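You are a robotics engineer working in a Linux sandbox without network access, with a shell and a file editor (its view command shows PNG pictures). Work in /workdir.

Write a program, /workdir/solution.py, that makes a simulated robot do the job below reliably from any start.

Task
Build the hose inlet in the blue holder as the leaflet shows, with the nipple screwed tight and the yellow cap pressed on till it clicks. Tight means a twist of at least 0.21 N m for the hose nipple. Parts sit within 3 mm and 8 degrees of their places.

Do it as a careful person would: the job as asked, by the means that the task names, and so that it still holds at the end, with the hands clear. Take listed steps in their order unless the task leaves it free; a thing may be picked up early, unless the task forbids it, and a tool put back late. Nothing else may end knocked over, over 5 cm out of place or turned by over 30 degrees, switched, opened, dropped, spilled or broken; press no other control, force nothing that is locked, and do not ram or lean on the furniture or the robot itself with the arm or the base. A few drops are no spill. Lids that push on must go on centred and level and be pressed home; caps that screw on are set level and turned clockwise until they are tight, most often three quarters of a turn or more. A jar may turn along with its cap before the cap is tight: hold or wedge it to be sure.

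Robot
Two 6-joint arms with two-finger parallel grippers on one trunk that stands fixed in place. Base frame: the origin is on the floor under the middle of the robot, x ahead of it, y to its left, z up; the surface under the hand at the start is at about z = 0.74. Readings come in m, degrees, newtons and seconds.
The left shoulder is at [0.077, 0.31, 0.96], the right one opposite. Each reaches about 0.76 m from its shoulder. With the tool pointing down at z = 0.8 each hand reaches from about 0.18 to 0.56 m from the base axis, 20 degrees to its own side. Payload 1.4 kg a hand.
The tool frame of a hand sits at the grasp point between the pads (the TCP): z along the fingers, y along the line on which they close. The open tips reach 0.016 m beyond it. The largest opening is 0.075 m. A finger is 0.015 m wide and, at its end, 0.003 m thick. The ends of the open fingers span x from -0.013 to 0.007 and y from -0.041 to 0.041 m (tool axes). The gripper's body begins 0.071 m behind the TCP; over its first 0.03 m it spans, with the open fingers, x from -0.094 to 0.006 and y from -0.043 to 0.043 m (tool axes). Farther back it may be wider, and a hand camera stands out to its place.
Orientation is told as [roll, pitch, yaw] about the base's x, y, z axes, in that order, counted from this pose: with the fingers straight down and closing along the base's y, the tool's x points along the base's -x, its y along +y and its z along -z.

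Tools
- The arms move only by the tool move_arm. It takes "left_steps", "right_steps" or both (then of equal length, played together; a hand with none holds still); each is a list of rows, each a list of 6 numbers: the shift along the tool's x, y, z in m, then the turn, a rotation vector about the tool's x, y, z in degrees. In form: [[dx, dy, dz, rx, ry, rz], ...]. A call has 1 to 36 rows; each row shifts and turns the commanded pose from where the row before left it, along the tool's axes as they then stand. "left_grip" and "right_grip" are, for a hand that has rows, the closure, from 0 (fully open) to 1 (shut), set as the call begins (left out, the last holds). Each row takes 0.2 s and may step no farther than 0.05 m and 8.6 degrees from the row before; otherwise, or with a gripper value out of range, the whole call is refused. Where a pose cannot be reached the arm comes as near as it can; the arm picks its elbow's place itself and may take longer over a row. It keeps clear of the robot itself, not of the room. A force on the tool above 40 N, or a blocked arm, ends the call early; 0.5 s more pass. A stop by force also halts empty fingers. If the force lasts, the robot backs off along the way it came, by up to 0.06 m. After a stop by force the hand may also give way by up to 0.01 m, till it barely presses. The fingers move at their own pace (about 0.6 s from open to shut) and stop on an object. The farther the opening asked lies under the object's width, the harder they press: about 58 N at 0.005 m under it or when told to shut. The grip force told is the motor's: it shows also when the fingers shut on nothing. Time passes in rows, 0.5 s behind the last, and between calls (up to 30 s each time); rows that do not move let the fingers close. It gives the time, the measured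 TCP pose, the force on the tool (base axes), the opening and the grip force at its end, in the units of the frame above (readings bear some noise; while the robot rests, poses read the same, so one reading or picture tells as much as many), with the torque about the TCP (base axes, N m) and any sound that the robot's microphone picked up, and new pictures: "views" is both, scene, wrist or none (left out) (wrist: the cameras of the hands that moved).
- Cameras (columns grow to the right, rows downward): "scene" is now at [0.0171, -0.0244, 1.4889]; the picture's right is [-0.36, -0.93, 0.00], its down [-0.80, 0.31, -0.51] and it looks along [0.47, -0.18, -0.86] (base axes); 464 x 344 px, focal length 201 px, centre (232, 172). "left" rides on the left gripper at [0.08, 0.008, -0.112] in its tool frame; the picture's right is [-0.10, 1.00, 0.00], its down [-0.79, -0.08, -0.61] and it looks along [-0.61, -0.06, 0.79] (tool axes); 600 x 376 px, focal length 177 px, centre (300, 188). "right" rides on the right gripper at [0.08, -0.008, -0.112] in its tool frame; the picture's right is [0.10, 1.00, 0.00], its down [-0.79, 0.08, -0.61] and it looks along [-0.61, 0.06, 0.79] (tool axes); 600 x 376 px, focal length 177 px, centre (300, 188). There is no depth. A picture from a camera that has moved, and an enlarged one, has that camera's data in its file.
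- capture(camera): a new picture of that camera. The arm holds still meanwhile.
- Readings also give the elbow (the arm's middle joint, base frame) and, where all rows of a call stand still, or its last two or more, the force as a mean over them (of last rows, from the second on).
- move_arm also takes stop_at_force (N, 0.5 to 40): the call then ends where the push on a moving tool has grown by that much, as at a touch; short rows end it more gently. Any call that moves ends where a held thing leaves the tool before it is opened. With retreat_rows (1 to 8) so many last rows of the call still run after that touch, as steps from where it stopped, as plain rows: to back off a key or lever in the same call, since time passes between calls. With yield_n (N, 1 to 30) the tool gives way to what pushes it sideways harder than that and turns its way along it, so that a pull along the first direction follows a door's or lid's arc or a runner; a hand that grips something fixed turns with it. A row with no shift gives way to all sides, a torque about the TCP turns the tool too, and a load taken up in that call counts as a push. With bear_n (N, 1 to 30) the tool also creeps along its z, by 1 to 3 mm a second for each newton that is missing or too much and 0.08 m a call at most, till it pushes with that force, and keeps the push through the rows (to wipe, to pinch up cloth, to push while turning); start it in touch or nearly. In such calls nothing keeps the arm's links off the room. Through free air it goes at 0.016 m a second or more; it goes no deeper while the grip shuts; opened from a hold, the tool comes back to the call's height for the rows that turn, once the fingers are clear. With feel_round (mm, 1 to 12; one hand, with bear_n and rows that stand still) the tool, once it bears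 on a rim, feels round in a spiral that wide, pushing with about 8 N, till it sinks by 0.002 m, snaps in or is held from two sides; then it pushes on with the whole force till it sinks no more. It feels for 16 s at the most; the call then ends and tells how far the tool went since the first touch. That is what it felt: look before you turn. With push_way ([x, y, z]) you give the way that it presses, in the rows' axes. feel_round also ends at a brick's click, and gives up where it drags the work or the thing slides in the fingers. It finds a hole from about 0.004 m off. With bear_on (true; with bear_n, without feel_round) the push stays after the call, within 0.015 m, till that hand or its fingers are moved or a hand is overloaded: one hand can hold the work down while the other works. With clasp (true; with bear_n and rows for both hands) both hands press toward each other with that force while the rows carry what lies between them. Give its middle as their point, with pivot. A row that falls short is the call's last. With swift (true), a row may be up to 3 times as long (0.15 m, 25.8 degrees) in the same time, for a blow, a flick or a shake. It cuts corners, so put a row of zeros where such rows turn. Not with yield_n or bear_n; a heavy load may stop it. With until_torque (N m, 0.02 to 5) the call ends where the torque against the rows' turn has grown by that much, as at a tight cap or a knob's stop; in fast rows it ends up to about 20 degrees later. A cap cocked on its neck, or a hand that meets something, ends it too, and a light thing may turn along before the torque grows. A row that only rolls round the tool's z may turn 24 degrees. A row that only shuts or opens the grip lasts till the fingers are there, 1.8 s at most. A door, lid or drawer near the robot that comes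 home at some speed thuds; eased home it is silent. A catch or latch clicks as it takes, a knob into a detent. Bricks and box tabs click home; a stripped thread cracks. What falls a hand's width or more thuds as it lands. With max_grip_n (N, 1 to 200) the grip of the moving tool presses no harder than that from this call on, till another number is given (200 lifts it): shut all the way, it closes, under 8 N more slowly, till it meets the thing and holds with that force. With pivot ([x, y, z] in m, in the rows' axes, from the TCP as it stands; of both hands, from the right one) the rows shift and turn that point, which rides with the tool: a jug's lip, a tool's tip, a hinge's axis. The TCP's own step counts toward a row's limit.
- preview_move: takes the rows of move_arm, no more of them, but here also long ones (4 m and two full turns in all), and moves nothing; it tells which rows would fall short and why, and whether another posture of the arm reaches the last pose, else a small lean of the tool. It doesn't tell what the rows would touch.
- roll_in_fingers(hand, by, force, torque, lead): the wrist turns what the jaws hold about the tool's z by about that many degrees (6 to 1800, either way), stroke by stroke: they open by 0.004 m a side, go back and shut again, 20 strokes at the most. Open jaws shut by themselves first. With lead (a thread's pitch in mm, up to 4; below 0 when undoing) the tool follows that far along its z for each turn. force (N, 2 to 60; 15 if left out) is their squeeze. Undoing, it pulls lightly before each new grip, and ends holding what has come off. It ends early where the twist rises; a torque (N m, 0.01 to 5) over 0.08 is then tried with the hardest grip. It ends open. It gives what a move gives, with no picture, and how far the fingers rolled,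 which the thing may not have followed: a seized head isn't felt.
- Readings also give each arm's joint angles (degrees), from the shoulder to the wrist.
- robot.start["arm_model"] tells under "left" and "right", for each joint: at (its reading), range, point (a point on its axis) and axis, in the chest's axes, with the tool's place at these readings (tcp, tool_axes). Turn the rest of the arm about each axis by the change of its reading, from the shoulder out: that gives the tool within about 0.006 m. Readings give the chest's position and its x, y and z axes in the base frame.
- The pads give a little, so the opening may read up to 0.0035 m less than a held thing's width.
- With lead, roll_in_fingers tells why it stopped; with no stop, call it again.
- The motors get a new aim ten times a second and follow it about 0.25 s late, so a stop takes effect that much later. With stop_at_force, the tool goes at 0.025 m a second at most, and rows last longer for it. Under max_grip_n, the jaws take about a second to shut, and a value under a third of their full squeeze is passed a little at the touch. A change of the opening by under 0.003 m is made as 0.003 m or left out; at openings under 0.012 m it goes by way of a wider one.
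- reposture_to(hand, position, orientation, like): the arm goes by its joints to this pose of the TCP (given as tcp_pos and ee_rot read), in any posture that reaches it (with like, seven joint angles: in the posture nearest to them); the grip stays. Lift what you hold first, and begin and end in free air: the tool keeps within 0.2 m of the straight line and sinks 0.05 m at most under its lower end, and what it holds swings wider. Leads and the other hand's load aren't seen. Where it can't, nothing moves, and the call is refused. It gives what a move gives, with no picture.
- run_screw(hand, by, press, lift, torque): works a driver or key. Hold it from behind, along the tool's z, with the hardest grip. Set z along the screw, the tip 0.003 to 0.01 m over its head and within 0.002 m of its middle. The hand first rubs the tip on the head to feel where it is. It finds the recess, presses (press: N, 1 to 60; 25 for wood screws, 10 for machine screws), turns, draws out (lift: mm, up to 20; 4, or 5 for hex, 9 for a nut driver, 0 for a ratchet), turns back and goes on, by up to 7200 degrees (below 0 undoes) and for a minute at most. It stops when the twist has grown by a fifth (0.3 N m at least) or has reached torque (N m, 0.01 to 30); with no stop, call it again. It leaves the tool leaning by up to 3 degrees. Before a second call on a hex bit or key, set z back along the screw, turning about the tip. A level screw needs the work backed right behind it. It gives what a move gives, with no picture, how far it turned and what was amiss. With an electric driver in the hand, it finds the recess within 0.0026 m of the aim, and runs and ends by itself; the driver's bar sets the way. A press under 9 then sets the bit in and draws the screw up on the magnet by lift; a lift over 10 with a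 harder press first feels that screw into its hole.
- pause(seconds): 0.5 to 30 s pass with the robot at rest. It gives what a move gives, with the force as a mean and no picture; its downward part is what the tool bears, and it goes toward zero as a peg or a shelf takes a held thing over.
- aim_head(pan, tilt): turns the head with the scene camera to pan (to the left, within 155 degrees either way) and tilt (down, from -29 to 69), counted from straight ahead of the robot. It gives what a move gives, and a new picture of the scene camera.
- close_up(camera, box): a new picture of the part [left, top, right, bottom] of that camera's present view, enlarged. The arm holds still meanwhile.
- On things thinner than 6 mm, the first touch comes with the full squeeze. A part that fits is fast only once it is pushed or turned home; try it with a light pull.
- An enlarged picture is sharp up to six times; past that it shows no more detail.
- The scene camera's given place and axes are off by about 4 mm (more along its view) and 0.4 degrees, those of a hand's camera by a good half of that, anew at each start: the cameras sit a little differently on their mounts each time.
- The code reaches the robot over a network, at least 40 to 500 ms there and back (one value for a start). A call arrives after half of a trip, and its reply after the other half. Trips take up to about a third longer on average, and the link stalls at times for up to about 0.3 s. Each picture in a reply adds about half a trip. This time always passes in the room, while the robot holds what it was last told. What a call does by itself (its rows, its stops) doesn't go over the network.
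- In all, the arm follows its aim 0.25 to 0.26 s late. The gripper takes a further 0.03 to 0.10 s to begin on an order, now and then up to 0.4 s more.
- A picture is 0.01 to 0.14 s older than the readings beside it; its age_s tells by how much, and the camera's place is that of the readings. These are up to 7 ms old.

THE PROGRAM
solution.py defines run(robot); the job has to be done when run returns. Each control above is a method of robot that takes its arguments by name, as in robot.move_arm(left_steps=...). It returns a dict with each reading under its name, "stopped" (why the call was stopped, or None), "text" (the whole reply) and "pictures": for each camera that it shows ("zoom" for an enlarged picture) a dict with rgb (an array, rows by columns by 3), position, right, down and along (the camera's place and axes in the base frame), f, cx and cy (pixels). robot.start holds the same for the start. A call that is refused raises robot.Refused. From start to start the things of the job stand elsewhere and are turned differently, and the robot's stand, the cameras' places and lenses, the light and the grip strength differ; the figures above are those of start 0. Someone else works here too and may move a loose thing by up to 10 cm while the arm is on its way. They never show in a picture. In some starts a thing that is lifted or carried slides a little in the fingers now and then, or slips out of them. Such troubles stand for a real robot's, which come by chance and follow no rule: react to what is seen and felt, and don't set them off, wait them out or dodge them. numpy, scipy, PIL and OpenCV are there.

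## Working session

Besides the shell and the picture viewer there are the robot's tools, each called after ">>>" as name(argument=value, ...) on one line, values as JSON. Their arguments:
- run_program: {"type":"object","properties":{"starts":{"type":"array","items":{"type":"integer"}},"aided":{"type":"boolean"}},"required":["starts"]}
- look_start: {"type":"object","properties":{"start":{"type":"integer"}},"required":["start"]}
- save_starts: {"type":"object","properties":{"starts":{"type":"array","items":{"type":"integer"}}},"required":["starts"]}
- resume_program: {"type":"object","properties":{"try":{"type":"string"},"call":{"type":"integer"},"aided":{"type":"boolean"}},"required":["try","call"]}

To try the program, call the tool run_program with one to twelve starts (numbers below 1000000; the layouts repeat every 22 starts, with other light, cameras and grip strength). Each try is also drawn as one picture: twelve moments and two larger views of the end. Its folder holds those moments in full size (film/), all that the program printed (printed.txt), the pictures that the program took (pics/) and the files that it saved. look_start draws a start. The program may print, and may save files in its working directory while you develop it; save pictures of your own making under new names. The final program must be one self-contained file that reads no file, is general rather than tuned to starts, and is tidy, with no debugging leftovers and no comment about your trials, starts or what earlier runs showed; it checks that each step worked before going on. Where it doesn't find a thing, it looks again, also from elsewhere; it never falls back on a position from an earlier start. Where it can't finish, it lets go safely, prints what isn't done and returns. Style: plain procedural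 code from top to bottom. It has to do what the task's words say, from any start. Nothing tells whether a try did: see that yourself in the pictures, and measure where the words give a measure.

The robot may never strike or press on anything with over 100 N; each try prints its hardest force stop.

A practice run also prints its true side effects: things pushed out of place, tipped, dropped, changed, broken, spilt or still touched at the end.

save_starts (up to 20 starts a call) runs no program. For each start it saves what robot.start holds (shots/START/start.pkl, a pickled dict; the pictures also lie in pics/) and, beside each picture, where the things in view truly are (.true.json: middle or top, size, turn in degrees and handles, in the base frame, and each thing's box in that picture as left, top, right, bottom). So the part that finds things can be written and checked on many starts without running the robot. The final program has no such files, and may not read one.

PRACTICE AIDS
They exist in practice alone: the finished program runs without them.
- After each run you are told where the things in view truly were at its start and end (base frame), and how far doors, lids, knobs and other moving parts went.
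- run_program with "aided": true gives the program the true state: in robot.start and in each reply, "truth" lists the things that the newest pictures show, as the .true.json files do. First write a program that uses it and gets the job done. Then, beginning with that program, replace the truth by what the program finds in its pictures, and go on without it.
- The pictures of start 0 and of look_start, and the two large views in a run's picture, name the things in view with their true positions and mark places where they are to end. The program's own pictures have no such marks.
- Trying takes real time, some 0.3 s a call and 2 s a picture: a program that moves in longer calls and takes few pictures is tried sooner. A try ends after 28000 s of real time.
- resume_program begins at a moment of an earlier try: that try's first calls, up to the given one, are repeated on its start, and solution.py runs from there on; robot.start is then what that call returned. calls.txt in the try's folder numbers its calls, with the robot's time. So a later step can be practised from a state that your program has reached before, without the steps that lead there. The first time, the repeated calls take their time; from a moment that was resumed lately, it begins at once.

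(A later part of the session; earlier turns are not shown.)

```bash
cd /workdir; cat dev/exp41.py; cat dev/plantest.py; cat dev/mk.sh; cat dev/res.sh; cat dev/scatter.py
```

```text
import sys; sys.path.insert(0,'dev')
from sol import *
import sol
for run in ('054_start7',):
    S.clear(); S.update(pickle.load(open(f'runs/{run}/state_1.pkl','rb'))); S['failed']=[]
    name='cap'; pose=S['things'][name]
    grips=grips_for(name); lab=[(g[2],round(float(np.degrees(np.arctan2(-g[0][2,0],-g[0][2,2]))))) for g in grips]
    print(lab)
    def show(tag,p,skip=[name]):
        for hand in SIDE:
            c,t=grip_costs(hand,name,alike(name,p),grips,skip)
            if np.isfinite(c).any(): print('  ',tag,hand,' '.join(f'{l[0]}/{l[1]}:{x:.0f}' for l,x in zip(lab,c) if np.isfinite(x)))
    show('now',pose)
    show('seat',entry(name)@shift(z=-0.015),[name]+list(S['built']))
    spots=free_spots(name); print(np.array(spots))
    show('upright',resting(name,LEANS[name][0],spots[0],SPINS[:1])[0])
    for lean in (LEANS[name][2],TIPPED[name][0]):
        for yaw,p in zip(SPINS[::4],resting(name,lean,spots[0],SPINS[::4])): show(f'lean {angle_between(lean[:3,2],Z):.0f} yaw {yaw}',p)
    try: plan(name,entry(name)@shift(z=-0.015))
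    except Trouble as t: print(t)
import sys, os; os.environ['OMP_NUM_THREADS']='1'; os.environ['OPENBLAS_NUM_THREADS']='1'; sys.path.insert(0,'dev')
import sol
from sol import *
from multiprocessing import Pool
K={'elbow':4,'strainer':4,'gasket':3,'nipple':2,'cap':1}
def one(a):
    run,name,li,seed=a
    rng=np.random.default_rng(seed)
    S.clear(); S.update(pickle.load(open(f'runs/{run}/state_{K[name]}.pkl','rb'))); S['failed']=[]
    if name=='elbow': S['built']={}
    S['things'].pop(name,None)
    while True:
        p=np.array([rng.uniform(0.27,0.66),rng.uniform(-0.42,0.33),TABLE])
        if min(distance_to(o,q,p[None]+0.005*Z)[0] for o,q in everything().items())>extent(name)*0.8: break
    S['things'][name]=resting(name,LEANS[name][li],p,np.array([rng.uniform(0,360)]))[0]
    out=[]
    sol.trace_plan=lambda n,total,*a: out.append(total)
    t=time.process_time()
    try: plan(name,entry(name)@shift(z=-CARRIED_DEPTH[name]))
    except Trouble: out.append(np.inf)
    return run,name,li,p[:2].round(2),round(float(heading(S['things'][name][:3,2 if name!='elbow' else 0]))),round(out[0],1),round(time.process_time()-t,1)
if __name__=='__main__':
    runs=['038_start3','038_start5','038_start12','038_start14']
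    names=sys.argv[2:] or ORDER
    jobs=[(runs[k%4],n,li,k*100+li) for n in names for li in range(len(LEANS[n])) if not os.environ.get('L') or str(li) in os.environ['L'] for k in range(int(sys.argv[1]))]
    with Pool() as P: R=P.map(one,jobs,1)
    for n in names:
        for li in range(len(LEANS[n])):
            r=[x for x in R if x[1]==n and x[2]==li]
            if r: print(n,li,'costs',[float(x[5]) for x in r],'cpu max',max(x[6] for x in r))
            for x in r:
                if np.isinf(x[5]): print('     FAIL',x)
cd /workdir; cat src/*.py dev/tools.py > dev/sol.py; cat src/*.py dev/tools.py ${1:-dev/wrap.py} > solution.py; python -m pyflakes solution.py 2>/dev/null | head
# usage: sh dev/res.sh RUN K   -> solution.py goes on from state K (steps left) of that run
cat > dev/_res.py <<EOT
def rest(robot):
    resume(robot, '$1/state_$2.pkl')
    steps = [('elbow', lambda: install('elbow')), ('strainer', lambda: install('strainer')), ('gasket', lambda: install('gasket')),
             ('nipple', lambda: fasten('nipple', screw)), ('cap', lambda: fasten('cap', press))][5-$2:]
    try:
        while steps:
            steps[0][1]()
            print('Done:', steps.pop(0)[0]); trace_save(steps)
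    except (Trouble, Impasse) as t: print('Given up:', t)
    park()
def run(robot):
    dev_run(robot, rest)
EOT
sh dev/mk.sh dev/_res.py
_make_room = make_room
def scatter_one(name, rng):
    for _ in range(4):
        if name not in S['things']: search(name)
        S['move'] = move = plan(name, None)
        if pick(name, move): break
    else: return
    hand = move['hand']; held = S['held'][hand][1]
    H = holder_pose()
    for _ in range(3000):
        u = rng.uniform([-0.075, -0.058], [0.075, 0.058])
        place = carry(H, [u[0], u[1], 0])
        start = move['tool']
        yaw = heading(place - shoulder(hand)) - heading(start[:3, 3] - shoulder(hand)) + rng.uniform(-70, 70)
        tool = turn(Z, yaw) @ start
        tool = shift(*((place - carry(tool @ held, middle(name))) * [1, 1, 0])) @ tool
        pts = np.vstack(solids_at(name, tool @ held))
        tool = shift(z=TABLE + 0.0105 - min(pts[:, 2].min(), carry(tool, tips(S['width']))[:, 2].min())) @ tool
        pts = np.vstack(solids_at(name, tool @ held))
        flat = pts * [1, 1, 0] + Z * (TABLE + 0.004)
        if distance_to('holder', H, flat).min() > 0: continue
        if min(distance_to(o, p, pts).min() - (0.001 if o == 'holder' else 0.02) for o, p in everything().items()) < 0: continue
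        if min(leeway(hand, tool), leeway(hand, shift(z=0.05) @ tool)) < 4: continue
        if clearance(hand, tool[None], S['width'] + OPENING)[0][0] < 0.001: continue
        break
    else:
        print('no place for', name); return set_down(name, convey(name, move, None))
    travel(hand, shift(z=0.05) @ tool)
    settle(hand, tool, 0.002, 0.002)
    let_go(hand)
    S['things'][name] = tool @ held
    print('SCATTERED', name, (u * 1000).round())
def make_room():
    DEV['cap'], DEV['fitcap'] = 1500, 480
    rng = np.random.default_rng(int(1e4 * S['robot'].start['right_tcp_pos'][0]) + SEED)
    for name in rng.choice(['elbow', 'strainer', 'nipple', 'cap'], 2, replace=False):
        try: scatter_one(str(name), rng)
        except Trouble as t: recover(t)
    park()
    S['things'] = {'leaflet': S['things']['leaflet']}; S['last'] = {}; S['failed'] = []
    survey_all(); survey_all()
    DEV['n'] += 1; cv2.imwrite('scattered.jpg', look('scene', holder_pose()[:3, 3], 0.2)['rgb'][..., ::-1])
    save_state('5')
    _make_room()
SEED = 0
_run = run
def run(robot):
    dev_run(robot, _run)
    sys.stdout.flush()
```

```bash
cd /workdir; cat src/75_handling.py
```

```text
# ---------------------------------------------------------------- taking and setting down

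GRIP_FORCE = {'elbow': 30, 'strainer': 10, 'gasket': 8, 'nipple': 40, 'cap': 12}
# How well a brass part in the fingers must fit its outline; it mirrors the dark hand and holder.
LEAST_QUALITY = {'elbow': 0.3, 'nipple': 0.6}


def about(point, rotation):
    return shift(*point) @ rotation @ shift(*-np.asarray(point))


def tips(gap):
    """The corners of the finger tips in the tool's frame."""
    return np.array([(x, side * gap / 2, z) for side in (-1, 1)
                     for x, z in ((0.006, 0.016), (-0.004, 0.016), (-0.01, 0.012))])


def best_fit(view, shape, guesses, radius, doubt, covers, level=True):
    """Fits the shape's outline from the guesses; with a radius, from where they best suit its colours.

    Returns (quality, pose).
    """
    starts = guesses[:1] if radius else guesses
    for colour, solids, _ in shape[:2] if radius else []:
        starts = starts + [pose for _, pose in match(view, colour_mask(view, colour, covers), solids,
                                                     guesses, radius, level)[:4]]
    fits = [fit(view, shape, start, doubt(start), covers, reaches)[1::-1]
            for start in starts for reaches in (NARROW, MEDIUM, WIDE[1:])]
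    return best_of(fits)


def levelled(name, pose):
    """The pose without the slight lean that a fit leaves in a standing part."""
    if abs(pose[2, 2]) < 0.999:
        return pose
    lean = np.cross(pose[:3, 2], Z) * np.sign(pose[2, 2])
    return about(carry(pose, middle(name)), nudged(np.eye(4), np.r_[0, 0, 0, lean])) @ pose


def forget(name):
    S['last'][name] = carry(S['things'].pop(name), middle(name))


def locate(hand, name, radius=0.0):
    """Measures a resting part's pose with the hand's camera; if it is not about where it was, it is forgotten."""
    guess = S['things'][name]
    point = carry(guess, middle(name))
    view = look(hand, point, 2.4 * extent(name) + 2 * radius + 0.01)
    covers = covers_for(view, name, guess)
    guesses = [guess]
    if radius and (name == 'elbow' or not stands_level(name, guess)):
        across = np.cross(guess[:3, 2], Z)
        pitches = (0, -12, 12, -24, 24) if name != 'elbow' and norm(across) > 0.5 else (0,)
        guesses = [about(point, turn(Z, yaw) @ turn(across / max(norm(across), 0.5), pitch)) @ guess @ turn(Z, roll)
                   for yaw in (0, -12, 12) for pitch in pitches for roll in (0, 20, 40)[:3 if name == 'nipple' else 1]]
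    quality, pose = best_fit(view, SHAPES[name], guesses, radius, lambda start: doubt_of(name, start), covers)
    trace(name, view, SHAPES[name], pose, covers, quality, offset(pose, guess))
    if quality > (0.55 if name == 'strainer' else 0.62) and credible(view, name, pose, covers):
        S['things'][name] = levelled(name, pose)
    else:
        forget(name)
    return name in S['things']


def find_closely(hand, name, point, width):
    """Searches a picture from the hand for the part, however it rests.

    Returns (quality, pose) for each place where it may be, the best first.
    """
    view = look(hand, point, width)
    found = find(view, name, LEANS[name])
    if not found or best_of(found)[0] < 0.85:
        found += [(quality - 0.04, pose) for quality, pose in find(view, name, tumbled(name))]
    places = []
    for quality, pose in sorted(found, key=lambda result: -result[0]):
        if quality > 0.5 and all(norm(carry(inv(other) @ pose, middle(name)) - middle(name)) > 0.015
                                 for _, other in places):
            places.append((quality, pose))
    trace('sought ' + name, view, SHAPES[name], places[0][1] if places else np.eye(4), (), places[0][0] if places else 0)
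    return places


def search(name):
    """Looks for a loose part with the head's camera, then with the hands' from several sides."""
    park()
    guess = survey_all()[name][1]
    S['things'].pop(name, None)
    likely = [] if guess is None else [carry(guess, middle(name))]
    likely += [np.r_[S['last'][name][:2], TABLE + 0.01]] if name in S['last'] else []
    likely += [carry(pose, 0.02 * Z) for other, pose in everything().items() if other in ('holder', 'board')]
    grid = [np.array([x, y, TABLE]) for y in (0.1, -0.1, 0.3, -0.3, 0.5, -0.5) for x in (0.33, 0.5, 0.65)]
    tours = [(point, bearing) for bearing in (0, 75, -75) for point in likely] + [(point, 0) for point in grid]
    best = 0.0, None
    for count, (point, bearing) in enumerate(tours):
        hand = overlook(point, 65, 0.2, bearing)
        for _, pose in find_closely(hand, name, point, 0.2)[:3] if hand else []:
            if best[0] < 0.8:
                best = best_of([best] + find_closely(hand, name, carry(pose, middle(name)), 2.4 * extent(name) + 0.03))
        if best[0] > (0.72 if count < 2 * len(likely) else 0.62):
            sunk = TABLE - np.vstack(solids_at(name, best[1]))[:, 2].min()
            S['things'][name] = shift(z=max(sunk, 0)) @ levelled(name, best[1])
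            return
    raise Impasse('the ' + name + ' was not found')


def sight_held(hand):
    """Measures how the part sits in the fingers, where it may have slid or tilted; tells whether it was seen."""
    name, held = S['held'][hand]
    view = look(hand, carry(true_tool(hand) @ held, middle(name)), 2.4 * extent(name) + 0.02)
    tool = true_tool(hand)
    guess, pads = tool @ held, tool @ shift(0, 0, 0.011)
    covers = covers_for(view, name, guess)

    def doubt(start, scale):
        slide = doubt_about(start, (2 * scale, 0.3, scale), (0.5, 5 * scale, 1), pads)
        return slide + doubt_about(start, 0, (0, 0, 3 + 3 * scale), start)

    quality, pose = best_fit(view, SHAPES[name], [guess], 0, lambda start: doubt(start, 0.3), covers)
    if quality < 0.85:
        spins = (0, -15, 15, -30, 30) if name in BRASS else (0,)
        downward = tool[2, 1] * tool[:3, 1] - Z
        fits = []
        for slid in np.arange(0, extent(name), 0.005):
            guesses = [pads @ turn(Y, tilt) @ inv(pads) @ shift(*slid * downward) @ guess @ turn(Z, spin)
                       for tilt in (0, -10, 10, -20, 20, -32, 32, -45, 45) for spin in spins]
            score, found = best_fit(view, SHAPES[name], guesses, 0.005, lambda start: doubt(start, 1.5), covers, False)
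            # The less of the outline shows, the more easily it fits farther off by chance.
            distance = norm((inv(pads) @ found @ inv(guess) @ pads)[:3, 3])
            fits.append((score - 1500 * distance / max(shown(view, name, found, covers), 1), score, found))
        merit, score, found = best_of(fits)
        if merit > max(quality + 0.1, 0.7) or merit > max(quality + 0.25, 0.52):
            quality, pose = score, found
    trace('held ' + name, view, SHAPES[name], pose, covers, quality, offset(inv(pads) @ pose, inv(pads) @ guess))
    if quality > LEAST_QUALITY.get(name, 0.65):
        S['held'][hand], S['quality'] = (name, inv(tool) @ pose), quality
    # A weak fit that is nearly as good as the last one tells that the part has stayed as it was.
    return quality > S['quality'] - 0.12


def nearest(name, pose, grip, tool):
    """The tool pose for this grip on the part that is most like the given one."""
    spin = 0
    if name != 'elbow':
        wanted = inv(pose) @ tool @ inv(grip)
        spin = np.degrees(np.arctan2(wanted[1, 0] - wanted[0, 1], wanted[0, 0] + wanted[1, 1]))
    return pose @ turn(Z, spin) @ grip


def pick(name, move):
    """Takes the part as planned and lifts it; returns False if it lies otherwise than the plan assumed."""
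    hand, grip, planned = move['hand'], move['grip'], move['tool']
    S['width'], S['trying'] = move['width'], (hand, planned)
    park(but=hand)
    if norm(offset(backed(planned, HOVER), true_tool(hand))) > 0.01:
        travel(hand, backed(planned, HOVER))
    set_gap(hand, S['width'] + OPENING)
    if not locate(hand, name, 0.02):
        S['failed'].append(S['trying'])
        return False
    tool = nearest(name, S['things'][name], grip, planned)
    change = offset(tool, planned)
    if norm(change[:3]) > 0.009 or norm(change[3:]) > np.radians(10) or not feasible(hand, name, tool, [name]):
        return False
    settle(hand, backed(tool, 0.016), 0.002, 0.002)
    if not locate(hand, name):
        raise Trouble('the ' + name + ' is not where it was')
    tool = shift(*carry(nearest(name, S['things'][name], grip, tool), PAD) - carry(tool, PAD)) @ tool
    # A part that seems to lie a little over or under the bench's top shows how far the arm's height is off here.
    above = np.vstack(solids_at(name, S['things'][name]))[:, 2].min() - TABLE
    corners = carry(tool, np.r_[tips(S['width']), tips(S['width'] + OPENING)])
    corners -= Z * max(above, -0.003) * (above < 0.004)
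    room = min([corners[:, 2].min() - TABLE] + [distance_to(other, pose, corners).min()
                                                for other, pose in everything().items() if other != name])
    # Rather a little too low than too high: after a step upward the arm creeps on while the fingers shut.
    goal = shift(z=max(-room, 0) - 0.0005) @ tool
    if not settle(hand, goal, 0.0007, 0.0011) and not is_at(hand, tool, 0.003, 0.003):
        raise Trouble('the hand does not get to the ' + name)
    if room < 0 and name in SCRAPE:
        play(hand, straight(S['aim'][hand], shift(z=-SCRAPE[name]) @ S['aim'][hand], 0.002))
    trace_state('at grip', hand, tool)
    set_gap(hand, 0, GRIP_FORCE[name])
    trace_state('gripped', hand, tool)
    held = inv(true_tool(hand)) @ S['things'][name]
    held[1, 3] -= carry(inv(true_tool(hand)) @ tool, PAD)[1]
    forget(name)
    if not holding(hand):
        raise Trouble('the fingers missed the ' + name)
    S['held'][hand], S['quality'] = (name, held), 1
    rise(hand, HOVER)
    sight_held(hand)
    return True


def let_go(hand, lift=HOVER - 0.01):
    """Opens the fingers and draws the hand off."""
    if hand in S['held']:
        name, pose = S['held'].pop(hand)
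        S['last'][name] = carry(true_tool(hand) @ pose, middle(name))
    if lead_of(hand)[2] < -0.007 or norm(lead_of(hand)[:2]) > 0.008:
        relax(hand)
    set_gap(hand, max(S['gap'][hand], S['width']) + OPENING)
    settle(hand, backed(true_tool(hand), 0.015), 0.003, 0.003, 2)
    rise(hand, lift)


def tool_for(move, target):
    """The tool pose that puts the held part at the target, with its turn about its own axis as planned."""
    name, held = S['held'][move['hand']]
    return nearest(name, target, inv(held), move['target'] @ move['grip'])


def set_down(name, move):
    """Lowers the part onto the bench and leaves it there."""
    hand = move['hand']
    held = S['held'][hand][1]
    tool = tool_for(move, move['target'])
    lowest = carry(tool, np.vstack(solids_at(name, held) + [tips(S['width'])]))[:, 2].min()
    tool = shift(z=TABLE - lowest) @ tool
    settle(hand, shift(z=0.005) @ tool, 0.002, 0.002)
    settle(hand, shift(z=-0.002) @ tool, 0.002, 0.001, 3)
    trace_state('down', hand, tool)
    let_go(hand)
    S['things'][name] = tool @ held
    locate(hand, name, 0.02)


def convey(name, move, seat):
    """Carries the held part to above its station, or to another if it has slid too far. Returns the move."""
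    hand = move['hand']
    S['trying'] = hand, move['target'] @ move['grip']
    for attempt in range(3):
        tool = tool_for(move, move['target'])
        if not feasible(hand, name, tool if move['seated'] else shift(z=0.004) @ tool,
                        list(S['built']) * move['seated']):
            move = plan(name, seat, move)
        elif attempt:
            break
        travel(hand, shift(z=0.032) @ tool_for(move, move['target']))
        sight_held(hand)
    return move
```

```bash
cd /workdir; cat src/80_assembly.py src/90_main.py
```

```text
# ---------------------------------------------------------------- the inlet in its holder

ORDER = ['elbow', 'strainer', 'gasket', 'nipple', 'cap']
THIN = 'strainer', 'gasket'
POCKET_FLOOR, SOCKET_HEIGHT, NIPPLE_LENGTH = 0.02, 0.042, 0.052
# How far below its entry the foot of each part is when the fingers let go, and when it has come to rest.
CARRIED_DEPTH = {'elbow': 0.012, 'strainer': 0.008, 'gasket': -0.004, 'nipple': 0.003, 'cap': 0.015}
RESTING_DEPTH = {'elbow': 0.012, 'strainer': 0.0252, 'gasket': 0.0115, 'nipple': 0.003, 'cap': 0.0162}


def floor():
    """The middle of the pocket's floor: the foot of the upright inlet."""
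    return holder_pose() @ shift(z=POCKET_FLOOR)


def built(name):
    return holder_pose() @ S['built'][name]


def entry(name):
    """The middle of the opening that the part goes into, or of the barb's end that it goes over."""
    if name == 'elbow':
        return holder_pose() @ shift(z=NEST[:, 2].max())
    if name == 'cap':
        return shift(*carry(built('nipple'), NIPPLE_LENGTH * Z))
    return shift(*carry(built('elbow'), SOCKET_HEIGHT * Z))


def depth_of(name):
    below, top = ('nipple', NIPPLE_LENGTH) if name == 'cap' else ('elbow', SOCKET_HEIGHT)
    return top - (inv(S['built'][below]) @ S['built'][name])[2, 3]


def is_fast(name):
    """Whether the nipple has caught its thread or the cap has clicked, so that it cannot have come loose."""
    return name in S['built'] and (name == 'nipple' and depth_of(name) > 0.0045 or name == 'cap' and S['clicked'])


def sight_inlet(hand):
    """Measures how the elbow, with what is on it, sits in the pocket, where it has play and can be left leaning."""
    seat, last = floor(), built('elbow')
    names = [name for name in ('elbow', 'nipple', 'cap') if name in S['built']]
    solids = [solid for name in names for solid in solids_at(name, inv(last) @ built(name))]
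    height = np.vstack(solids)[:, 2].max()
    view = look(hand, carry(seat, height / 2 * Z), height + 0.04)
    shape, covers = [('yellow', solids, [])], covers_for(view, 'elbow', seat, names)
    upright = shift(*last[:2, 3], seat[2, 3]) @ turn(Z, heading(last[:3, 0]))
    quality, pose = best_fit(view, shape, [upright, seat], 0,
                             lambda start: doubt_about(start, (0.8, 0.8, 0.1), (0.15, 0.15, 2)), covers)
    leaning = [last] + [seat @ shift(z=0.001) @ turn(axis, 4) for axis in (X, Y, -X, -Y)]
    other = best_fit(view, shape, leaning, 0, lambda start: doubt_about(start, (0.6, 0.6, 0.4), 2.5), covers)
    quality, pose = other if other[0] > quality + 0.12 else (quality, pose)
    trace('inlet', view, shape, pose, covers, quality, offset(inv(seat) @ pose, np.eye(4)))
    if quality > 0.55:
        S['built'] = {name: inv(holder_pose()) @ pose @ inv(last) @ built(name) for name in S['built']}
    return quality > 0.55


def leans():
    error = offset(built('elbow'), floor())
    return norm(error[3:5]) > np.radians(1.6) or error[2] > 0.0012 or norm(error[:2]) > 0.002


def sight_fitted(hand, name):
    """Measures the depth and turn of the nipple or the cap; tells whether it stands straight on the inlet."""
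    last = built(name)
    view = look(hand, carry(last, middle(name)), 2 * extent(name) + 0.02)
    covers = covers_for(view, name, last)
    for rises in ((0,), (0, -0.003, 0.003, -0.006, 0.006)):
        guesses = [last @ shift(z=up) @ turn(Z, yaw) for up in rises for yaw in yaws_of(name, np.eye(4), 10)]
        quality, pose = best_fit(view, SHAPES[name], guesses, 0,
                                 lambda start: doubt_about(start, (0.6, 0.6, 1.5), (1.5, 1.5, 8)), covers)
        if quality > 0.75:
            break
    seen = inv(built('elbow')) @ pose
    trace('fitted ' + name, view, SHAPES[name], pose, covers, quality, offset(seen, np.eye(4)))
    upright = quality > 0.65 and angle_between(seen[:3, 2], Z) < 6 and norm(seen[:2, 3]) < 0.0035
    if upright:
        S['built'][name] = S['built']['elbow'] @ shift(z=seen[2, 3]) @ turn(Z, heading(seen[:3, 0]))
    return upright


def sight_socket(hand, name):
    """Tells whether the strainer or the gasket is 'seated' in the socket, lies 'askew' there or is 'absent'."""
    mouth = built('elbow') @ shift(z=SOCKET_HEIGHT)
    view = look(hand, mouth[:3, 3], 0.04)

    def disc(radius, depth):
        return paint(view['rgb'].shape[:2], [project(view, carry(mouth, turned((radius, -depth))))]) > 0

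    depth = 1000 * RESTING_DEPTH['gasket'] - 2.4 * (name == 'gasket')
    window = disc(8.8, 1)
    ring = disc(8, depth) & ~disc(6.4, depth) & window
    outside = disc(3.8, depth) & window
    if name == 'gasket':
        shows = tone('red', view['rgb']) > 0.25
        outside &= disc(3.8, depth + 2.4)
        outside |= disc(11, 0) & ~disc(10.2, depth) & ~disc(10.2, depth + 2.4)
    else:
        bright = view['rgb'].max(2)
        shows = (tone('yellow', view['rgb']) < 0.3) & (bright > 0.35 * np.percentile(bright[disc(11, 0)], 80))
    trace_socket(name, view, shows, ring, outside)
    if shows[ring].mean() > 0.85 and shows[outside].mean() < 0.05:
        return 'seated'
    return 'askew' if shows[disc(11, 0)].mean() > 0.12 else 'absent'


def inlet_grip(height, pad, gap, spins, sweep=0):
    """Chooses how to reach the upright inlet with the pad at this height on its axis.

    Returns the hand, the tool's pose in the floor's frame and how far, up to sweep, it can then turn clockwise.
    """
    turns = np.arange(0, sweep + 1, 10)
    best = -np.inf, None
    for hand in SIDE:
        for slant in range(0, 50, 5):
            grips = turn(Z, spins[:, None] - turns) @ hand_pose(height * Z, 0, slant) @ shift(*-np.array(pad))
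            tools = floor() @ grips
            spare = leeway(hand, tools)
            usable = spare > 3
            usable[:, 0] &= leeway(hand, shift(z=0.035) @ tools[:, 0]) > 2
            if usable.any():
                usable[usable] = clearance(hand, tools[usable], gap, list(S['built']))[0] > 0.006
            usable = np.cumprod(usable, 1) > 0
            reach = 10 * usable.sum(1) - 10
            score = (reach - 2 * abs(slant - 8) + np.where(usable, spare, 15).min(1).clip(0, 15)
                     - 30 * norm(tools[:, 0, :3, 3] - true_tool(hand)[:3, 3], axis=1) - 1000 * (reach < 0))
            index = score.argmax()
            best = best_of([best, (score[index], hand, grips[index, 0], reach[index])])
    if best[3] < min(sweep, 30):
        raise Trouble('no hand can get round the inlet')
    trace_note('inlet_grip', best[1], 'tilt', angle_between(best[2][:3, 2], -Z), 'sweep', best[3])
    return best[1:]


def approach(hand, grip, gap):
    """Takes the opened hand to above a grip on the inlet, and measures anew where that is."""
    park(but=hand)
    travel(hand, shift(z=0.035) @ floor() @ grip)
    set_gap(hand, gap)
    if not sight_holder(hand):
        raise Trouble('the holder is not to be seen')
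    sight_inlet(hand)


def as_it_leans(grip):
    elbow = built('elbow')
    return elbow @ turn(Z, -heading(S['built']['elbow'][:3, 0])) @ grip


def straighten():
    """Takes hold of the leaning inlet by its topmost part and sets it upright."""
    name = [name for name in ('elbow', 'nipple', 'cap') if name in S['built']][-1]
    height, width = HOLDS[name][0][:2]
    S['width'] = width / 1000
    height = (inv(S['built']['elbow']) @ S['built'][name])[2, 3] + height / 1000
    hand, grip, _ = inlet_grip(height, PAD, S['width'] + OPENING, SPINS)
    approach(hand, grip, S['width'] + OPENING)
    settle(hand, shift(z=0.02) @ as_it_leans(grip), 0.002, 0.002)
    settle(hand, as_it_leans(grip), 0.001, 0.001)
    set_gap(hand, 0, GRIP_FORCE[name])
    settle(hand, floor() @ grip, 0.0005, 0.001, 8)
    let_go(hand)
    S['built'] = {other: shift(z=POCKET_FLOOR) @ inv(S['built']['elbow']) @ pose for other, pose in S['built'].items()}


def jog():
    """Reaches into the socket with the shut finger tips and presses on what lies askew there, each time elsewhere."""
    S['width'] = 0
    S['jogs'] += 1
    hand, grip, _ = inlet_grip(SOCKET_HEIGHT, (0, 0, TIP[2]), 0, 135 * S['jogs'] + np.arange(-30, 31, 15))
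    approach(hand, grip, 0)
    settle(hand, shift(z=0.008) @ as_it_leans(grip), 0.001, 0.002)
    sight_holder(hand)
    settle(hand, shift(z=0.002) @ as_it_leans(grip), 0.0006, 0.002)
    bear_down(hand, shift(z=-0.003) @ as_it_leans(grip), (0, 2, 4, 7, 11, 15, 19), 0.005)
    settle(hand, shift(z=0.004) @ as_it_leans(grip), 0.002, 0.002, 4)
    rise(hand, HOVER)


def judge(hand, name):
    """Tells whether the part is 'seated', 'askew' or 'absent'."""
    found = sight_inlet(hand)
    if name in THIN:
        return sight_socket(hand, name)
    if name != 'elbow':
        found = sight_fitted(hand, name) and depth_of(name) > 0.5 * RESTING_DEPTH[name]
        if found and leans():
            sight_inlet(hand)
    return 'seated' if found else 'absent'


def in_place(name):
    """Looks whether the part is in its seat, and puts right a leaning inlet or a part that lies askew."""
    if name not in S['built']:
        base = floor() if name == 'elbow' else built('elbow')
        height = entry(name)[2, 3] - RESTING_DEPTH[name] - base[2, 3]
        S['built'][name] = inv(holder_pose()) @ base @ shift(z=height)
    states = []
    for bearing in (0, 45, -45) * 4:
        hand = overlook(entry(name)[:3, 3], 72 if name in THIN else 45, 0.17, bearing)
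        if not (hand and sight_holder(hand)):
            continue
        states.append(judge(hand, name))
        trace_note(name, states[-1], 'leans', leans())
        if states[-1] == 'seated' and not leans():
            return True
        if states[-1] == 'seated':
            straighten()
        elif states[-1] == 'askew':
            jog()
        elif states[-3:] == ['absent'] * 3 and not is_fast(name):
            del S['built'][name]
            return False
    raise Impasse('the ' + name + ' is not seen to sit as it should')


# ---------------------------------------------------------------- putting the parts in

def sight_all(name, hand):
    """Measures the holder, the held part and the inlet from where the hand is."""
    if not (sight_holder(hand) and sight_held(hand)):
        raise Trouble('the ' + name + ' cannot be seen against the holder')
    if S['built']:
        sight_inlet(hand)


def nipple_under(hand, height):
    """Whether the hand has the nipple's foot over the socket below that height, where its thread may take the elbow."""
    if hand not in S['held'] or S['held'][hand][0] != 'nipple' or 'gasket' not in S['built']:
        return False
    foot = (inv(entry('nipple')) @ true_tool(hand) @ S['held'][hand][1])[:3, 3]
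    return foot[2] < height and norm(foot[:2]) < 0.005


def line_up(name, move, height, across, along):
    """Holds the part at that height over its entry, correcting and looking in turn.

    Returns the tool's pose that has the part's foot at the entry.
    """
    hand = move['hand']
    tool = tool_for(move, entry(name))
    for attempt in range(6):
        if min(leeway(hand, shift(z=height) @ tool), leeway(hand, tool)) < 0.5:
            raise Trouble('the ' + name + ' cannot be held over its place')
        if attempt and not is_at(hand, shift(z=height) @ tool, 0.004, 0.004):
            # A large correction is made higher up, where the part cannot catch on anything.
            rise(hand, 0.01)
            settle(hand, shift(z=height + 0.01) @ tool, 0.002, 0.002)
        settle(hand, shift(z=height) @ tool, 0.8 * across, 0.8 * along)
        lead = lead_of(hand)
        if lead[2] < -0.011 or max(norm(lead[:2]), lead[2] - 0.005) > most_lead(hand):
            raise Trouble('the ' + name + ' meets something over its place')
        sight_all(name, hand)
        if nipple_under(hand, -0.0015):
            raise Trouble('the nipple has slid into the socket')
        tool = tool_for(move, entry(name))
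        trace_state(f'line_up {height:.4f}', hand, shift(z=height) @ tool)
        if is_at(hand, shift(z=height) @ tool, across * (1 + attempt / 5), along * (1 + attempt / 5)):
            return tool
    raise Trouble('the ' + name + ' cannot be lined up')


def put_in(name, move):
    """Lowers the held part into its place and lets go. Thin parts fall the last bit: the fingers do not fit in."""
    hand = move['hand']
    sight_all(name, hand)
    tips_below = -carry(inv(S['held'][hand][1]), tips(S['width']))[:, 2].min()
    line_up(name, move, max(tips_below, 0) + 0.009, 0.002, 0.003)
    if name in THIN:
        tips_below = -carry(inv(S['held'][hand][1]), tips(S['width']))[:, 2].min()
        line_up(name, move, tips_below + 0.003, 0.00055, 0.0014)
        return let_go(hand)
    for _ in range(3):
        tool = line_up(name, move, 0.003, 0.0009, 0.0016)
        for depth in np.arange(CARRIED_DEPTH[name] + 0.002, 0, -0.004)[::-1]:
            settle(hand, shift(z=-depth) @ tool, 0.001, 0.0012, 3)
            reached = tool[2, 3] - true_tool(hand)[2, 3]
            trace_state(f'depth {depth:.3f}', hand, tool)
            if reached < depth - 0.0035:
                break
        # The nipple is never drawn out again, since the elbow could come along.
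        if reached > 0.6 * CARRIED_DEPTH[name] or name == 'nipple':
            return let_go(hand)
        settle(hand, shift(z=0.006) @ tool, 0.002, 0.002, 4)
    raise Trouble('the ' + name + ' does not go in')


def recover(trouble):
    """After a setback: sets down what is still held, but leaves a nipple in the socket, and frees the hand."""
    print('Trying again:', trouble)
    if S['trying'] and not isinstance(trouble, Slip):
        S['failed'].append(S['trying'])
    S['trying'] = None
    for hand in SIDE:
        if norm(offset(parking(hand), true_tool(hand))[:3]) > 0.05:
            try:
                relax(hand)
                if nipple_under(hand, 0.005):
                    settle(hand, shift(z=-0.006) @ true_tool(hand), 0.002, 0.002, 3)
                elif hand in S['held']:
                    name = S['held'][hand][0]
                    rise(hand, 0.03)
                    set_down(name, convey(name, plan(name, None, S['move']), None))
            except Trouble as further:
                print('Letting go:', further)
            if hand in S['held'] or np.min(clearance(hand, true_tool(hand)[None], S['gap'][hand])) < 0.012:
                let_go(hand)


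def shift_once(name, seat):
    """Moves a loose part one station on: into its seat, or to a free spot on the way there."""
    if name not in S['things']:
        search(name)
    try:
        S['move'] = plan(name, seat)
    except Trouble:
        forget(name)
        raise
    if pick(name, S['move']):
        move = convey(name, S['move'], seat)
        (put_in if move['seated'] else set_down)(name, move)


def make_room():
    """Moves parts away that stand so close to the nest that the inlet would hide or block them."""
    def room(name):
        return norm((carry(S['things'][name], middle(name)) - floor()[:3, 3])[:2]) - extent(name)

    for name in ORDER[1:]:
        # What the head's camera has seen beside the holder is checked from close by.
        if name in S['things'] and room(name) < 0.05:
            forget(name)
        for _ in range(6):
            try:
                if name not in S['things']:
                    search(name)
                if room(name) > 0.034:
                    break
                shift_once(name, None)
            except Trouble as trouble:
                recover(trouble)


def install(name):
    """Brings the part to its seat and checks that it is there, trying again after each setback."""
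    S['failed'] = []
    for _ in range(16):
        try:
            near = name in S['last'] and norm((S['last'][name] - floor()[:3, 3])[:2]) < 0.04
            if near and name not in S['things'] and in_place(name):
                return
            shift_once(name, entry(name) @ shift(z=-CARRIED_DEPTH[name]))
        except Trouble as trouble:
            if not is_fast(name):
                S['built'].pop(name, None)
            recover(trouble)
    raise Trouble('the ' + name + ' could not be put in')


# ---------------------------------------------------------------- the job

def prepare(robot):
    S.update(robot=robot, lens=dict(robot.start['pictures']), things={}, last={}, held={}, built={},
             failed=[], trying=None, width=0, jogs=0, clicked=False)
    start_calibration(robot.start)
    for hand in SIDE:
        play(hand, by_joints(hand, joints_for(hand, S['aim'][hand]), joints_for(hand, parking(hand)), 0.04))
    find_fixtures()
    survey_all()
    for hand in SIDE:
        calibrate(hand)
    survey_all()


def run(robot):
    steps = [('elbow into the holder', lambda: install('elbow')),
             ('strainer into the elbow', lambda: install('strainer')),
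             ('gasket onto the strainer', lambda: install('gasket')),
             ('nipple screwed tight', lambda: fasten('nipple', screw)),
             ('cap pressed on', lambda: fasten('cap', press))]
    try:
        prepare(robot)
        make_room()
        while steps:
            steps[0][1]()
            print('Done:', steps.pop(0)[0])
            trace_save(steps)
    except (Trouble, Impasse, robot.Refused) as trouble:
        print('Given up:', trouble)
        print('Not done:', ', '.join(words for words, _ in steps))
    try:
        park()
    except Trouble as trouble:
        print('The hands are not parked:', trouble)
```

```bash
cd /workdir; cat src/85_fastening.py; python dev/exp41.py
```

```text
# ---------------------------------------------------------------- screwing and pressing

TIGHT = 0.38
THREAD_DEPTH = 0.0075


def swing(hand, grip, start, end, lead=np.zeros(6), step=6):
    """Turns the tool about the inlet's axis, clockwise as the angle grows. Returns the twist that it meets."""
    angles = np.linspace(start, end, int(abs(end - start) / step) + 2)
    poses = [nudged(as_read(hand, floor() @ turn(Z, -angle) @ grip), lead) for angle in angles]
    reply = play(hand, straight(S['aim'][hand], poses[0]) + poses[1:])
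    if halted(reply):
        raise Trouble('the hand was stopped while turning')
    return reply[hand + '_moment'][2]


def stroke(hand, grip, angles, push, step, limit=np.inf):
    """Turns what the fingers hold through the angles, keeping to its axis, unless the twist reaches the limit.

    Returns the twists that were read.
    """
    lead, twists = np.r_[0, 0, -push, 0, 0, 0], []
    for start, end in zip(angles, angles[1:]):
        twists.append(swing(hand, grip, start, end, lead, step))
        goal = floor() @ turn(Z, -end) @ grip
        lead[:2] = np.clip(lead[:2] + 0.5 * offset(goal, true_tool(hand))[:2], -0.006, 0.006)
        trace_twist(hand, goal)
        if np.mean(twists[-2:]) > limit and len(twists) > 1 or abs(S['gap'][hand] - S['width']) > 0.003:
            break
    relax(hand)
    return twists


def nipple_yaw():
    return heading(S['built']['nipple'][:3, 0])


def run_down():
    """Screws the nipple in by its barb, which slips in the fingers before the thread could strip.

    Returns the twist that the hand reads while the nipple runs freely.
    """
    S['width'], first_depth = 0.0127, depth_of('nipple')
    hand, first, reach = inlet_grip(SOCKET_HEIGHT - first_depth + 0.038, PAD, 0.026, np.arange(0, 360, 10), 150)
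    # The hexagon repeats every 60 degrees, so only other strokes show whether it has followed.
    sweep = max(angle for angle in (30, 40, 80, 90, 100, 140, 150) if angle <= reach)
    approach(hand, first, 0.026)
    settle(hand, as_it_leans(first), 0.002, 0.002)
    expected, twists = 0, []
    for _ in range(2200 // sweep):
        if not (sight_holder(hand) and sight_fitted(hand, 'nipple')):
            raise Trouble('the nipple does not stand straight in the socket')
        behind = abs(wrapped(nipple_yaw() - expected, 60))
        trace_note('depth', depth_of('nipple'), 'behind', behind)
        if twists and behind > 12 and depth_of('nipple') > THREAD_DEPTH:
            let_go(hand, 0.02)
            return np.median(twists)
        grip = shift(z=first_depth - depth_of('nipple')) @ first
        settle(hand, floor() @ grip, 0.001, 0.0015, 6)
        set_gap(hand, 0, 35)
        twists += stroke(hand, grip, np.linspace(0, sweep, sweep // 35 + 2), 0.003, 6)
        expected = nipple_yaw() - sweep
        set_gap(hand, 0.026)
        swing(hand, grip, sweep, 0)
    raise Trouble('the nipple does not run down its thread')


def tighten(drag):
    """Takes the nipple by its hexagon and turns it until the twist has grown by TIGHT over the drag."""
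    S['width'] = 0.026
    for _ in range(8):
        yaw = nipple_yaw()
        hand, grip, sweep = inlet_grip(SOCKET_HEIGHT - depth_of('nipple') + 0.02, PAD, 0.042,
                                       yaw + np.arange(30, 360, 60), 60)
        approach(hand, grip, 0.042)
        settle(hand, shift(z=0.012) @ as_it_leans(grip), 0.002, 0.002)
        if not (sight_holder(hand) and sight_fitted(hand, 'nipple')):
            raise Trouble('the hexagon is not to be seen')
        grip = turn(Z, wrapped(nipple_yaw() - yaw, 60)) @ grip
        settle(hand, floor() @ grip, 0.0007, 0.001, 10)
        set_gap(hand, 0)
        trace_state('hex', hand, floor() @ grip)
        twists = [0, 0]
        if abs(S['gap'][hand] - 0.0254) < 0.0015:
            twists = stroke(hand, grip, np.arange(0, sweep - 5, 2), 0.001, 1, drag + TIGHT)
        set_gap(hand, 0.042)
        sight_fitted(hand, 'nipple')
        rise(hand, 0.05)
        if np.mean(twists[-2:]) > drag + TIGHT:
            print('The nipple is tightened to about %.2f N m.' % (np.mean(twists[-2:]) - drag))
            return
    raise Trouble('the nipple does not get tight')


def screw():
    tighten(run_down())


def press():
    """Presses the cap down with the shut finger tips until it clicks, easing off between ever harder pushes."""
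    if S['clicked']:
        return
    S['width'] = 0
    height = SOCKET_HEIGHT - depth_of('nipple') + NIPPLE_LENGTH - depth_of('cap') + 0.021
    hand, grip, _ = inlet_grip(height, TIP, 0, SPINS)
    approach(hand, grip, 0)
    settle(hand, shift(z=0.012) @ as_it_leans(grip), 0.002, 0.002)
    for most in (18, 18, 24, 30):
        if sight_holder(hand) and not S['clicked']:
            settle(hand, shift(z=0.004) @ floor() @ grip, 0.001, 0.002)
            bear_down(hand, floor() @ grip, range(0, most + 1, 2), 0.015)
            settle(hand, shift(z=0.012) @ floor() @ grip, 0.002, 0.002, 6)
            note(S['robot'].pause(seconds=3))
    rise(hand, 0.025)
    if not S['clicked']:
        raise Trouble('the cap has not clicked')


def fasten(name, action):
    """Puts the part in, makes it fast and checks its seat once more, trying again after each setback."""
    done = S['clicked'] = False
    for _ in range(6):
        install(name)
        if done:
            return
        try:
            action()
            done = True
        except Trouble as trouble:
            recover(trouble)
    raise Trouble('the ' + name + ' could not be made fast')


[(0, -150), (0, -135), (0, -120), (0, -105), (0, -90), (0, -75), (0, -60), (0, -55), (0, -50), (0, -45), (0, -40), (0, -35), (0, -30), (0, -25), (0, -20), (0, -15), (0, -10), (0, -5), (0, 0), (0, 5), (0, 10), (0, 15), (0, 20), (0, 25), (0, 30), (0, 35), (0, 40), (0, 45), (0, 50), (0, 55), (0, 60), (0, 75), (0, 90), (0, 105), (0, 120), (0, 135), (0, 150), (0, 165), (1, -180), (1, -165), (1, -90), (1, -75), (1, -60), (1, -55), (1, -50), (1, -45), (1, -40), (1, -35), (1, -30), (1, -25), (1, -20), (1, -15), (1, -10), (1, -5), (1, 0), (1, 5), (1, 10), (1, 15), (1, 20), (1, 25), (1, 30), (1, 35), (1, 40), (1, 45), (1, 50), (1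, 55), (1, 60), (1, 75), (1, 90), (1, 105), (1, 120), (1, 165), (2, -180), (2, -165), (2, -150), (2, -135), (2, -120), (2, -105), (2, -90), (2, -75), (2, -60), (2, -55), (2, -50), (2, -45), (2, -40), (2, -35), (2, -30), (2, -25), (2, -20), (2, -15), (2, -10), (2, -5), (2, 0), (2, 5), (2, 10), (2, 15), (2, 20), (2, 25), (2, 30), (2, 35), (2, 40), (2, 45), (2, 50), (2, 55), (2, 60), (2, 75), (2, 90), (2, 105), (2, 120), (2, 135), (2, 150), (2, 165), (3, 0), (3, 0)]
   now left 0/-60:1 0/-55:2 0/-50:4 0/-45:17 1/-90:3 1/-75:13 1/-60:1 1/-55:3 1/-50:16 2/-90:16 2/-75:14 2/-60:2 2/-55:2 2/-50:2 2/-45:3 3/0:3
   now right 0/-60:1 0/-55:2 0/-50:4 0/-45:17 1/-75:15 1/-60:1 1/-55:3 1/-50:16 2/-75:15 2/-60:2 2/-55:2 2/-50:2 2/-45:3 3/0:3 3/0:5
   seat left 0/-60:3 0/-55:3 0/-50:3 0/-45:3 0/30:1 0/35:1 0/40:1 0/45:1 0/50:2 0/55:2 1/-60:3 1/-55:3 1/-50:3 1/-45:3 1/30:1 1/35:1 1/40:1 1/45:1 1/50:2 1/55:2 2/-60:4 2/-55:4 2/-50:3 2/-45:3 2/-40:3 2/30:2 2/35:2 2/40:2 2/45:2 2/50:2 2/55:3
   seat right 0/-60:3 0/-55:2 0/-50:2 0/-45:2 0/-40:1 0/-35:1 0/-30:1 0/-25:1 0/-20:1 0/-15:1 0/-10:1 0/-5:1 0/0:1 0/15:1 0/20:0 0/25:0 0/30:1 0/35:1 0/40:1 0/45:1 0/50:2 0/55:2 1/-60:3 1/-55:2 1/-50:2 1/-45:2 1/-40:1 1/-35:1 1/-30:1 1/-25:1 1/-20:1 1/-15:1 1/-10:1 1/-5:1 1/0:1 1/15:1 1/20:1 1/25:1 1/30:1 1/35:1 1/40:1 1/45:1 1/50:2 1/55:2 2/-60:3 2/-55:3 2/-50:3 2/-45:2 2/-40:2 2/-35:2 2/-30:2 2/-25:1 2/-20:1 2/-15:1 2/-10:1 2/-5:1 2/0:2 2/5:2 2/15:1 2/20:1 2/25:1 2/30:1 2/35:2 2/40:2 2/45:2 2/50:2 2/55:3
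[[ 0.36 -0.18  0.74]
 [ 0.36  0.    0.74]
 [ 0.36  0.18  0.74]]
   upright left 0/-35:4 0/-30:2 0/-25:2 0/-20:2 0/25:1 0/30:1 0/35:1 0/40:1 0/45:1 0/50:2 1/-35:3 1/-30:2 1/-25:2 1/-20:2 1/25:1 1/30:1 1/35:1 1/40:1 1/45:1 1/50:2 2/-30:15 2/-25:12 2/-20:13 2/25:12 2/30:12 2/35:12 2/40:12 2/45:12
   upright right 0/-40:1 0/-35:1 0/-30:1 0/-25:0 0/-20:0 0/-15:0 0/-10:0 0/-5:0 0/0:0 0/5:0 0/10:0 0/15:0 0/20:0 0/25:0 0/30:1 0/35:1 0/40:1 0/45:1 0/50:2 1/-40:1 1/-35:1 1/-30:1 1/-25:1 1/-20:0 1/-15:0 1/-10:0 1/-5:0 1/0:0 1/5:0 1/10:0 1/15:0 1/20:0 1/25:1 1/30:1 1/35:1 1/40:1 1/45:2 1/50:2 2/-35:12 2/-30:11 2/-25:11 2/-20:11 2/-15:11 2/-10:11 2/-5:11 2/0:11 2/5:11 2/10:11 2/15:11 2/20:11 2/25:11 2/30:11 2/35:12 2/40:12 2/45:12
   lean 94 yaw 0 left 0/105:12 1/90:13 1/105:2 1/120:3 2/90:3 2/105:2 2/120:3 3/0:3
   lean 94 yaw 0 right 0/60:1 0/75:0 0/90:0 0/105:0 0/120:2 1/60:2 1/75:0 1/90:0 1/105:0 1/120:2 2/60:2 2/75:1 2/90:1 2/105:1 2/120:2 3/0:2 3/0:2
   lean 94 yaw 60 left 0/-75:11 0/-60:13 0/-55:2 0/-50:3 0/60:13 0/75:2 1/-75:1 1/-60:3 1/-55:2 1/-50:3 1/-45:27 1/60:13 1/75:2 2/-75:2 2/-60:2 2/-55:3 2/-50:3 2/-45:14 2/60:4 2/75:3
   lean 94 yaw 60 right 0/60:13 0/75:1 0/90:0 0/105:0 0/120:1 0/135:3 1/60:13 1/75:1 1/90:0 1/105:0 1/120:1 2/60:4 2/75:2 2/90:1 2/105:1 2/120:2 2/135:14 3/0:2
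   lean 94 yaw 120 left 0/-60:2 0/-55:3 0/-50:15 0/-45:17 1/-60:3 1/-55:12 1/-50:12 1/-45:13 2/-60:2 2/-55:2 2/-50:3 2/-45:4
   lean 94 yaw 120 right 0/-120:0 0/-105:0 0/-90:0 0/-75:0 0/-60:2 0/-55:4 0/-50:16 0/-45:18 0/55:4 0/60:3 0/75:1 0/90:0 0/105:0 0/120:1 1/-90:0 1/-75:1 1/-60:3 1/-55:12 1/-50:13 1/-45:14 1/55:28 1/60:12 1/75:1 1/90:0 1/105:0 1/120:1 2/-135:12 2/-120:1 2/-105:1 2/-90:1 2/-75:1 2/-60:2 2/-55:3 2/-50:3 2/-45:4 2/55:4 2/60:2 2/75:2 2/90:1 2/105:1 2/120:2 2/135:14 3/0:2
   lean 94 yaw 180 left 0/-75:11 1/-90:12 1/-75:1 2/-90:13 2/-75:2 3/0:3
   lean 94 yaw 180 right 0/-120:1 0/-105:0 0/-90:0 0/-75:0 1/-90:0 1/-75:1 2/-120:1 2/-105:1 2/-90:1 2/-75:1 3/0:2 3/0:2
   lean 94 yaw 240 left 0/-120:2 0/-105:2 0/105:12 0/135:2 1/105:2 1/120:1 2/-120:2 2/-105:2 2/105:2 2/120:2 2/135:3
   lean 94 yaw 240 right 0/-120:1 0/-105:0 0/-90:0 0/-75:0 0/-60:2 0/-55:4 0/-50:16 0/-45:18 1/-90:0 1/-75:1 1/-60:3 1/-55:12 1/-50:12 1/-45:14 2/-120:2 2/-105:1 2/-90:1 2/-75:1 2/-60:2 2/-55:3 2/-50:4 2/-45:5 3/0:2
   lean 94 yaw 300 left 0/120:1 0/135:2 1/120:1 2/120:2 2/135:13
   lean 94 yaw 300 right 0/-120:1 0/-105:0 0/-90:0 0/-75:1 0/-60:2 0/55:1 0/60:1 0/75:0 0/90:0 0/105:0 0/120:1 0/135:2 1/-90:0 1/-75:1 1/-60:2 1/-55:13 1/55:11 1/60:1 1/75:0 1/90:0 1/105:0 1/120:1 2/-120:3 2/-105:1 2/-90:1 2/-75:1 2/-60:3 2/-55:13 2/-50:24 2/55:2 2/60:2 2/75:1 2/90:1 2/105:1 2/120:2 2/135:14 3/0:2
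   lean 115 yaw 0 left 0/-120:16 0/105:13 0/120:12 0/135:11 1/105:3 1/120:2 2/-120:3 2/-105:3 2/-90:31 2/105:3 2/120:3 2/135:2 3/0:15
   lean 115 yaw 0 right 0/90:1 0/105:0 0/120:0 0/135:0 1/90:1 1/105:0 1/120:0 2/90:1 2/105:1 2/120:1 2/135:1 3/0:4 3/0:3
   lean 115 yaw 60 left 0/-105:2 0/-90:11 0/-75:2 0/90:2 1/-90:1 1/-75:2 1/90:2 2/-105:3 2/-90:2 2/-75:2 2/90:2 3/0:4
   lean 115 yaw 60 right 0/90:1 0/105:0 0/120:0 0/135:0 0/150:2 0/165:5 1/90:1 1/105:0 1/120:0 1/165:16 2/90:2 2/105:1 2/120:1 2/135:1 2/150:6 3/0:4 3/0:4
   lean 115 yaw 120 left 0/-90:1 0/-75:4 1/-90:1 1/-75:2 2/-90:2 2/-75:2 3/0:3 3/0:4
   lean 115 yaw 120 right 0/-150:1 0/-135:0 0/-120:0 0/-105:0 0/-90:1 0/-75:4 0/75:4 0/90:1 0/105:0 0/120:0 0/135:0 0/150:2 0/165:13 1/-90:1 1/-75:2 1/75:27 1/90:1 1/105:1 1/120:0 1/165:3 2/-150:2 2/-135:1 2/-120:1 2/-105:1 2/-90:1 2/-75:3 2/75:4 2/90:2 2/105:1 2/120:1 2/135:1 2/150:2 2/165:4 3/0:3
   lean 115 yaw 180 left 0/-105:2 0/-90:14 1/-90:3 2/-120:16 2/-105:3 2/-90:2 3/0:4
   lean 115 yaw 180 right 0/-150:1 0/-135:0 0/-120:0 0/-105:0 0/-90:2 1/-90:1 1/120:15 2/-135:1 2/-120:1 2/-105:1 2/-90:1 2/105:8 2/120:5 3/0:4 3/0:5
   lean 115 yaw 240 left 0/-150:2 0/-135:1 0/-120:1 0/-105:2 0/135:11 0/150:11 2/-150:4 2/-135:2 2/-120:2 2/-105:3 2/120:3 2/135:2 2/150:2 2/165:17
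   lean 115 yaw 240 right 0/-135:2 0/-120:0 0/-105:0 0/-90:1 0/-75:4 0/90:13 0/105:13 0/120:23 1/-90:1 1/-75:2 1/90:3 1/105:3 1/120:14 2/-150:20 2/-135:3 2/-120:1 2/-105:1 2/-90:1 2/-75:2 2/90:4 2/105:4 3/0:3
   lean 115 yaw 300 left 0/150:1 0/165:4 1/165:4 2/135:2 2/150:4 2/165:20
   lean 115 yaw 300 right 0/-150:2 0/-135:1 0/-120:0 0/-105:0 0/-90:1 0/-75:13 0/75:1 0/90:0 0/105:0 0/120:0 0/135:0 0/150:2 0/165:5 1/-90:1 1/-75:13 1/75:11 1/90:1 1/105:0 1/120:0 1/165:16 2/-135:4 2/-120:1 2/-105:1 2/-90:2 2/-75:3 2/75:2 2/90:1 2/105:1 2/120:1 2/135:1 2/150:5 3/0:3
there is no way to take the cap
```

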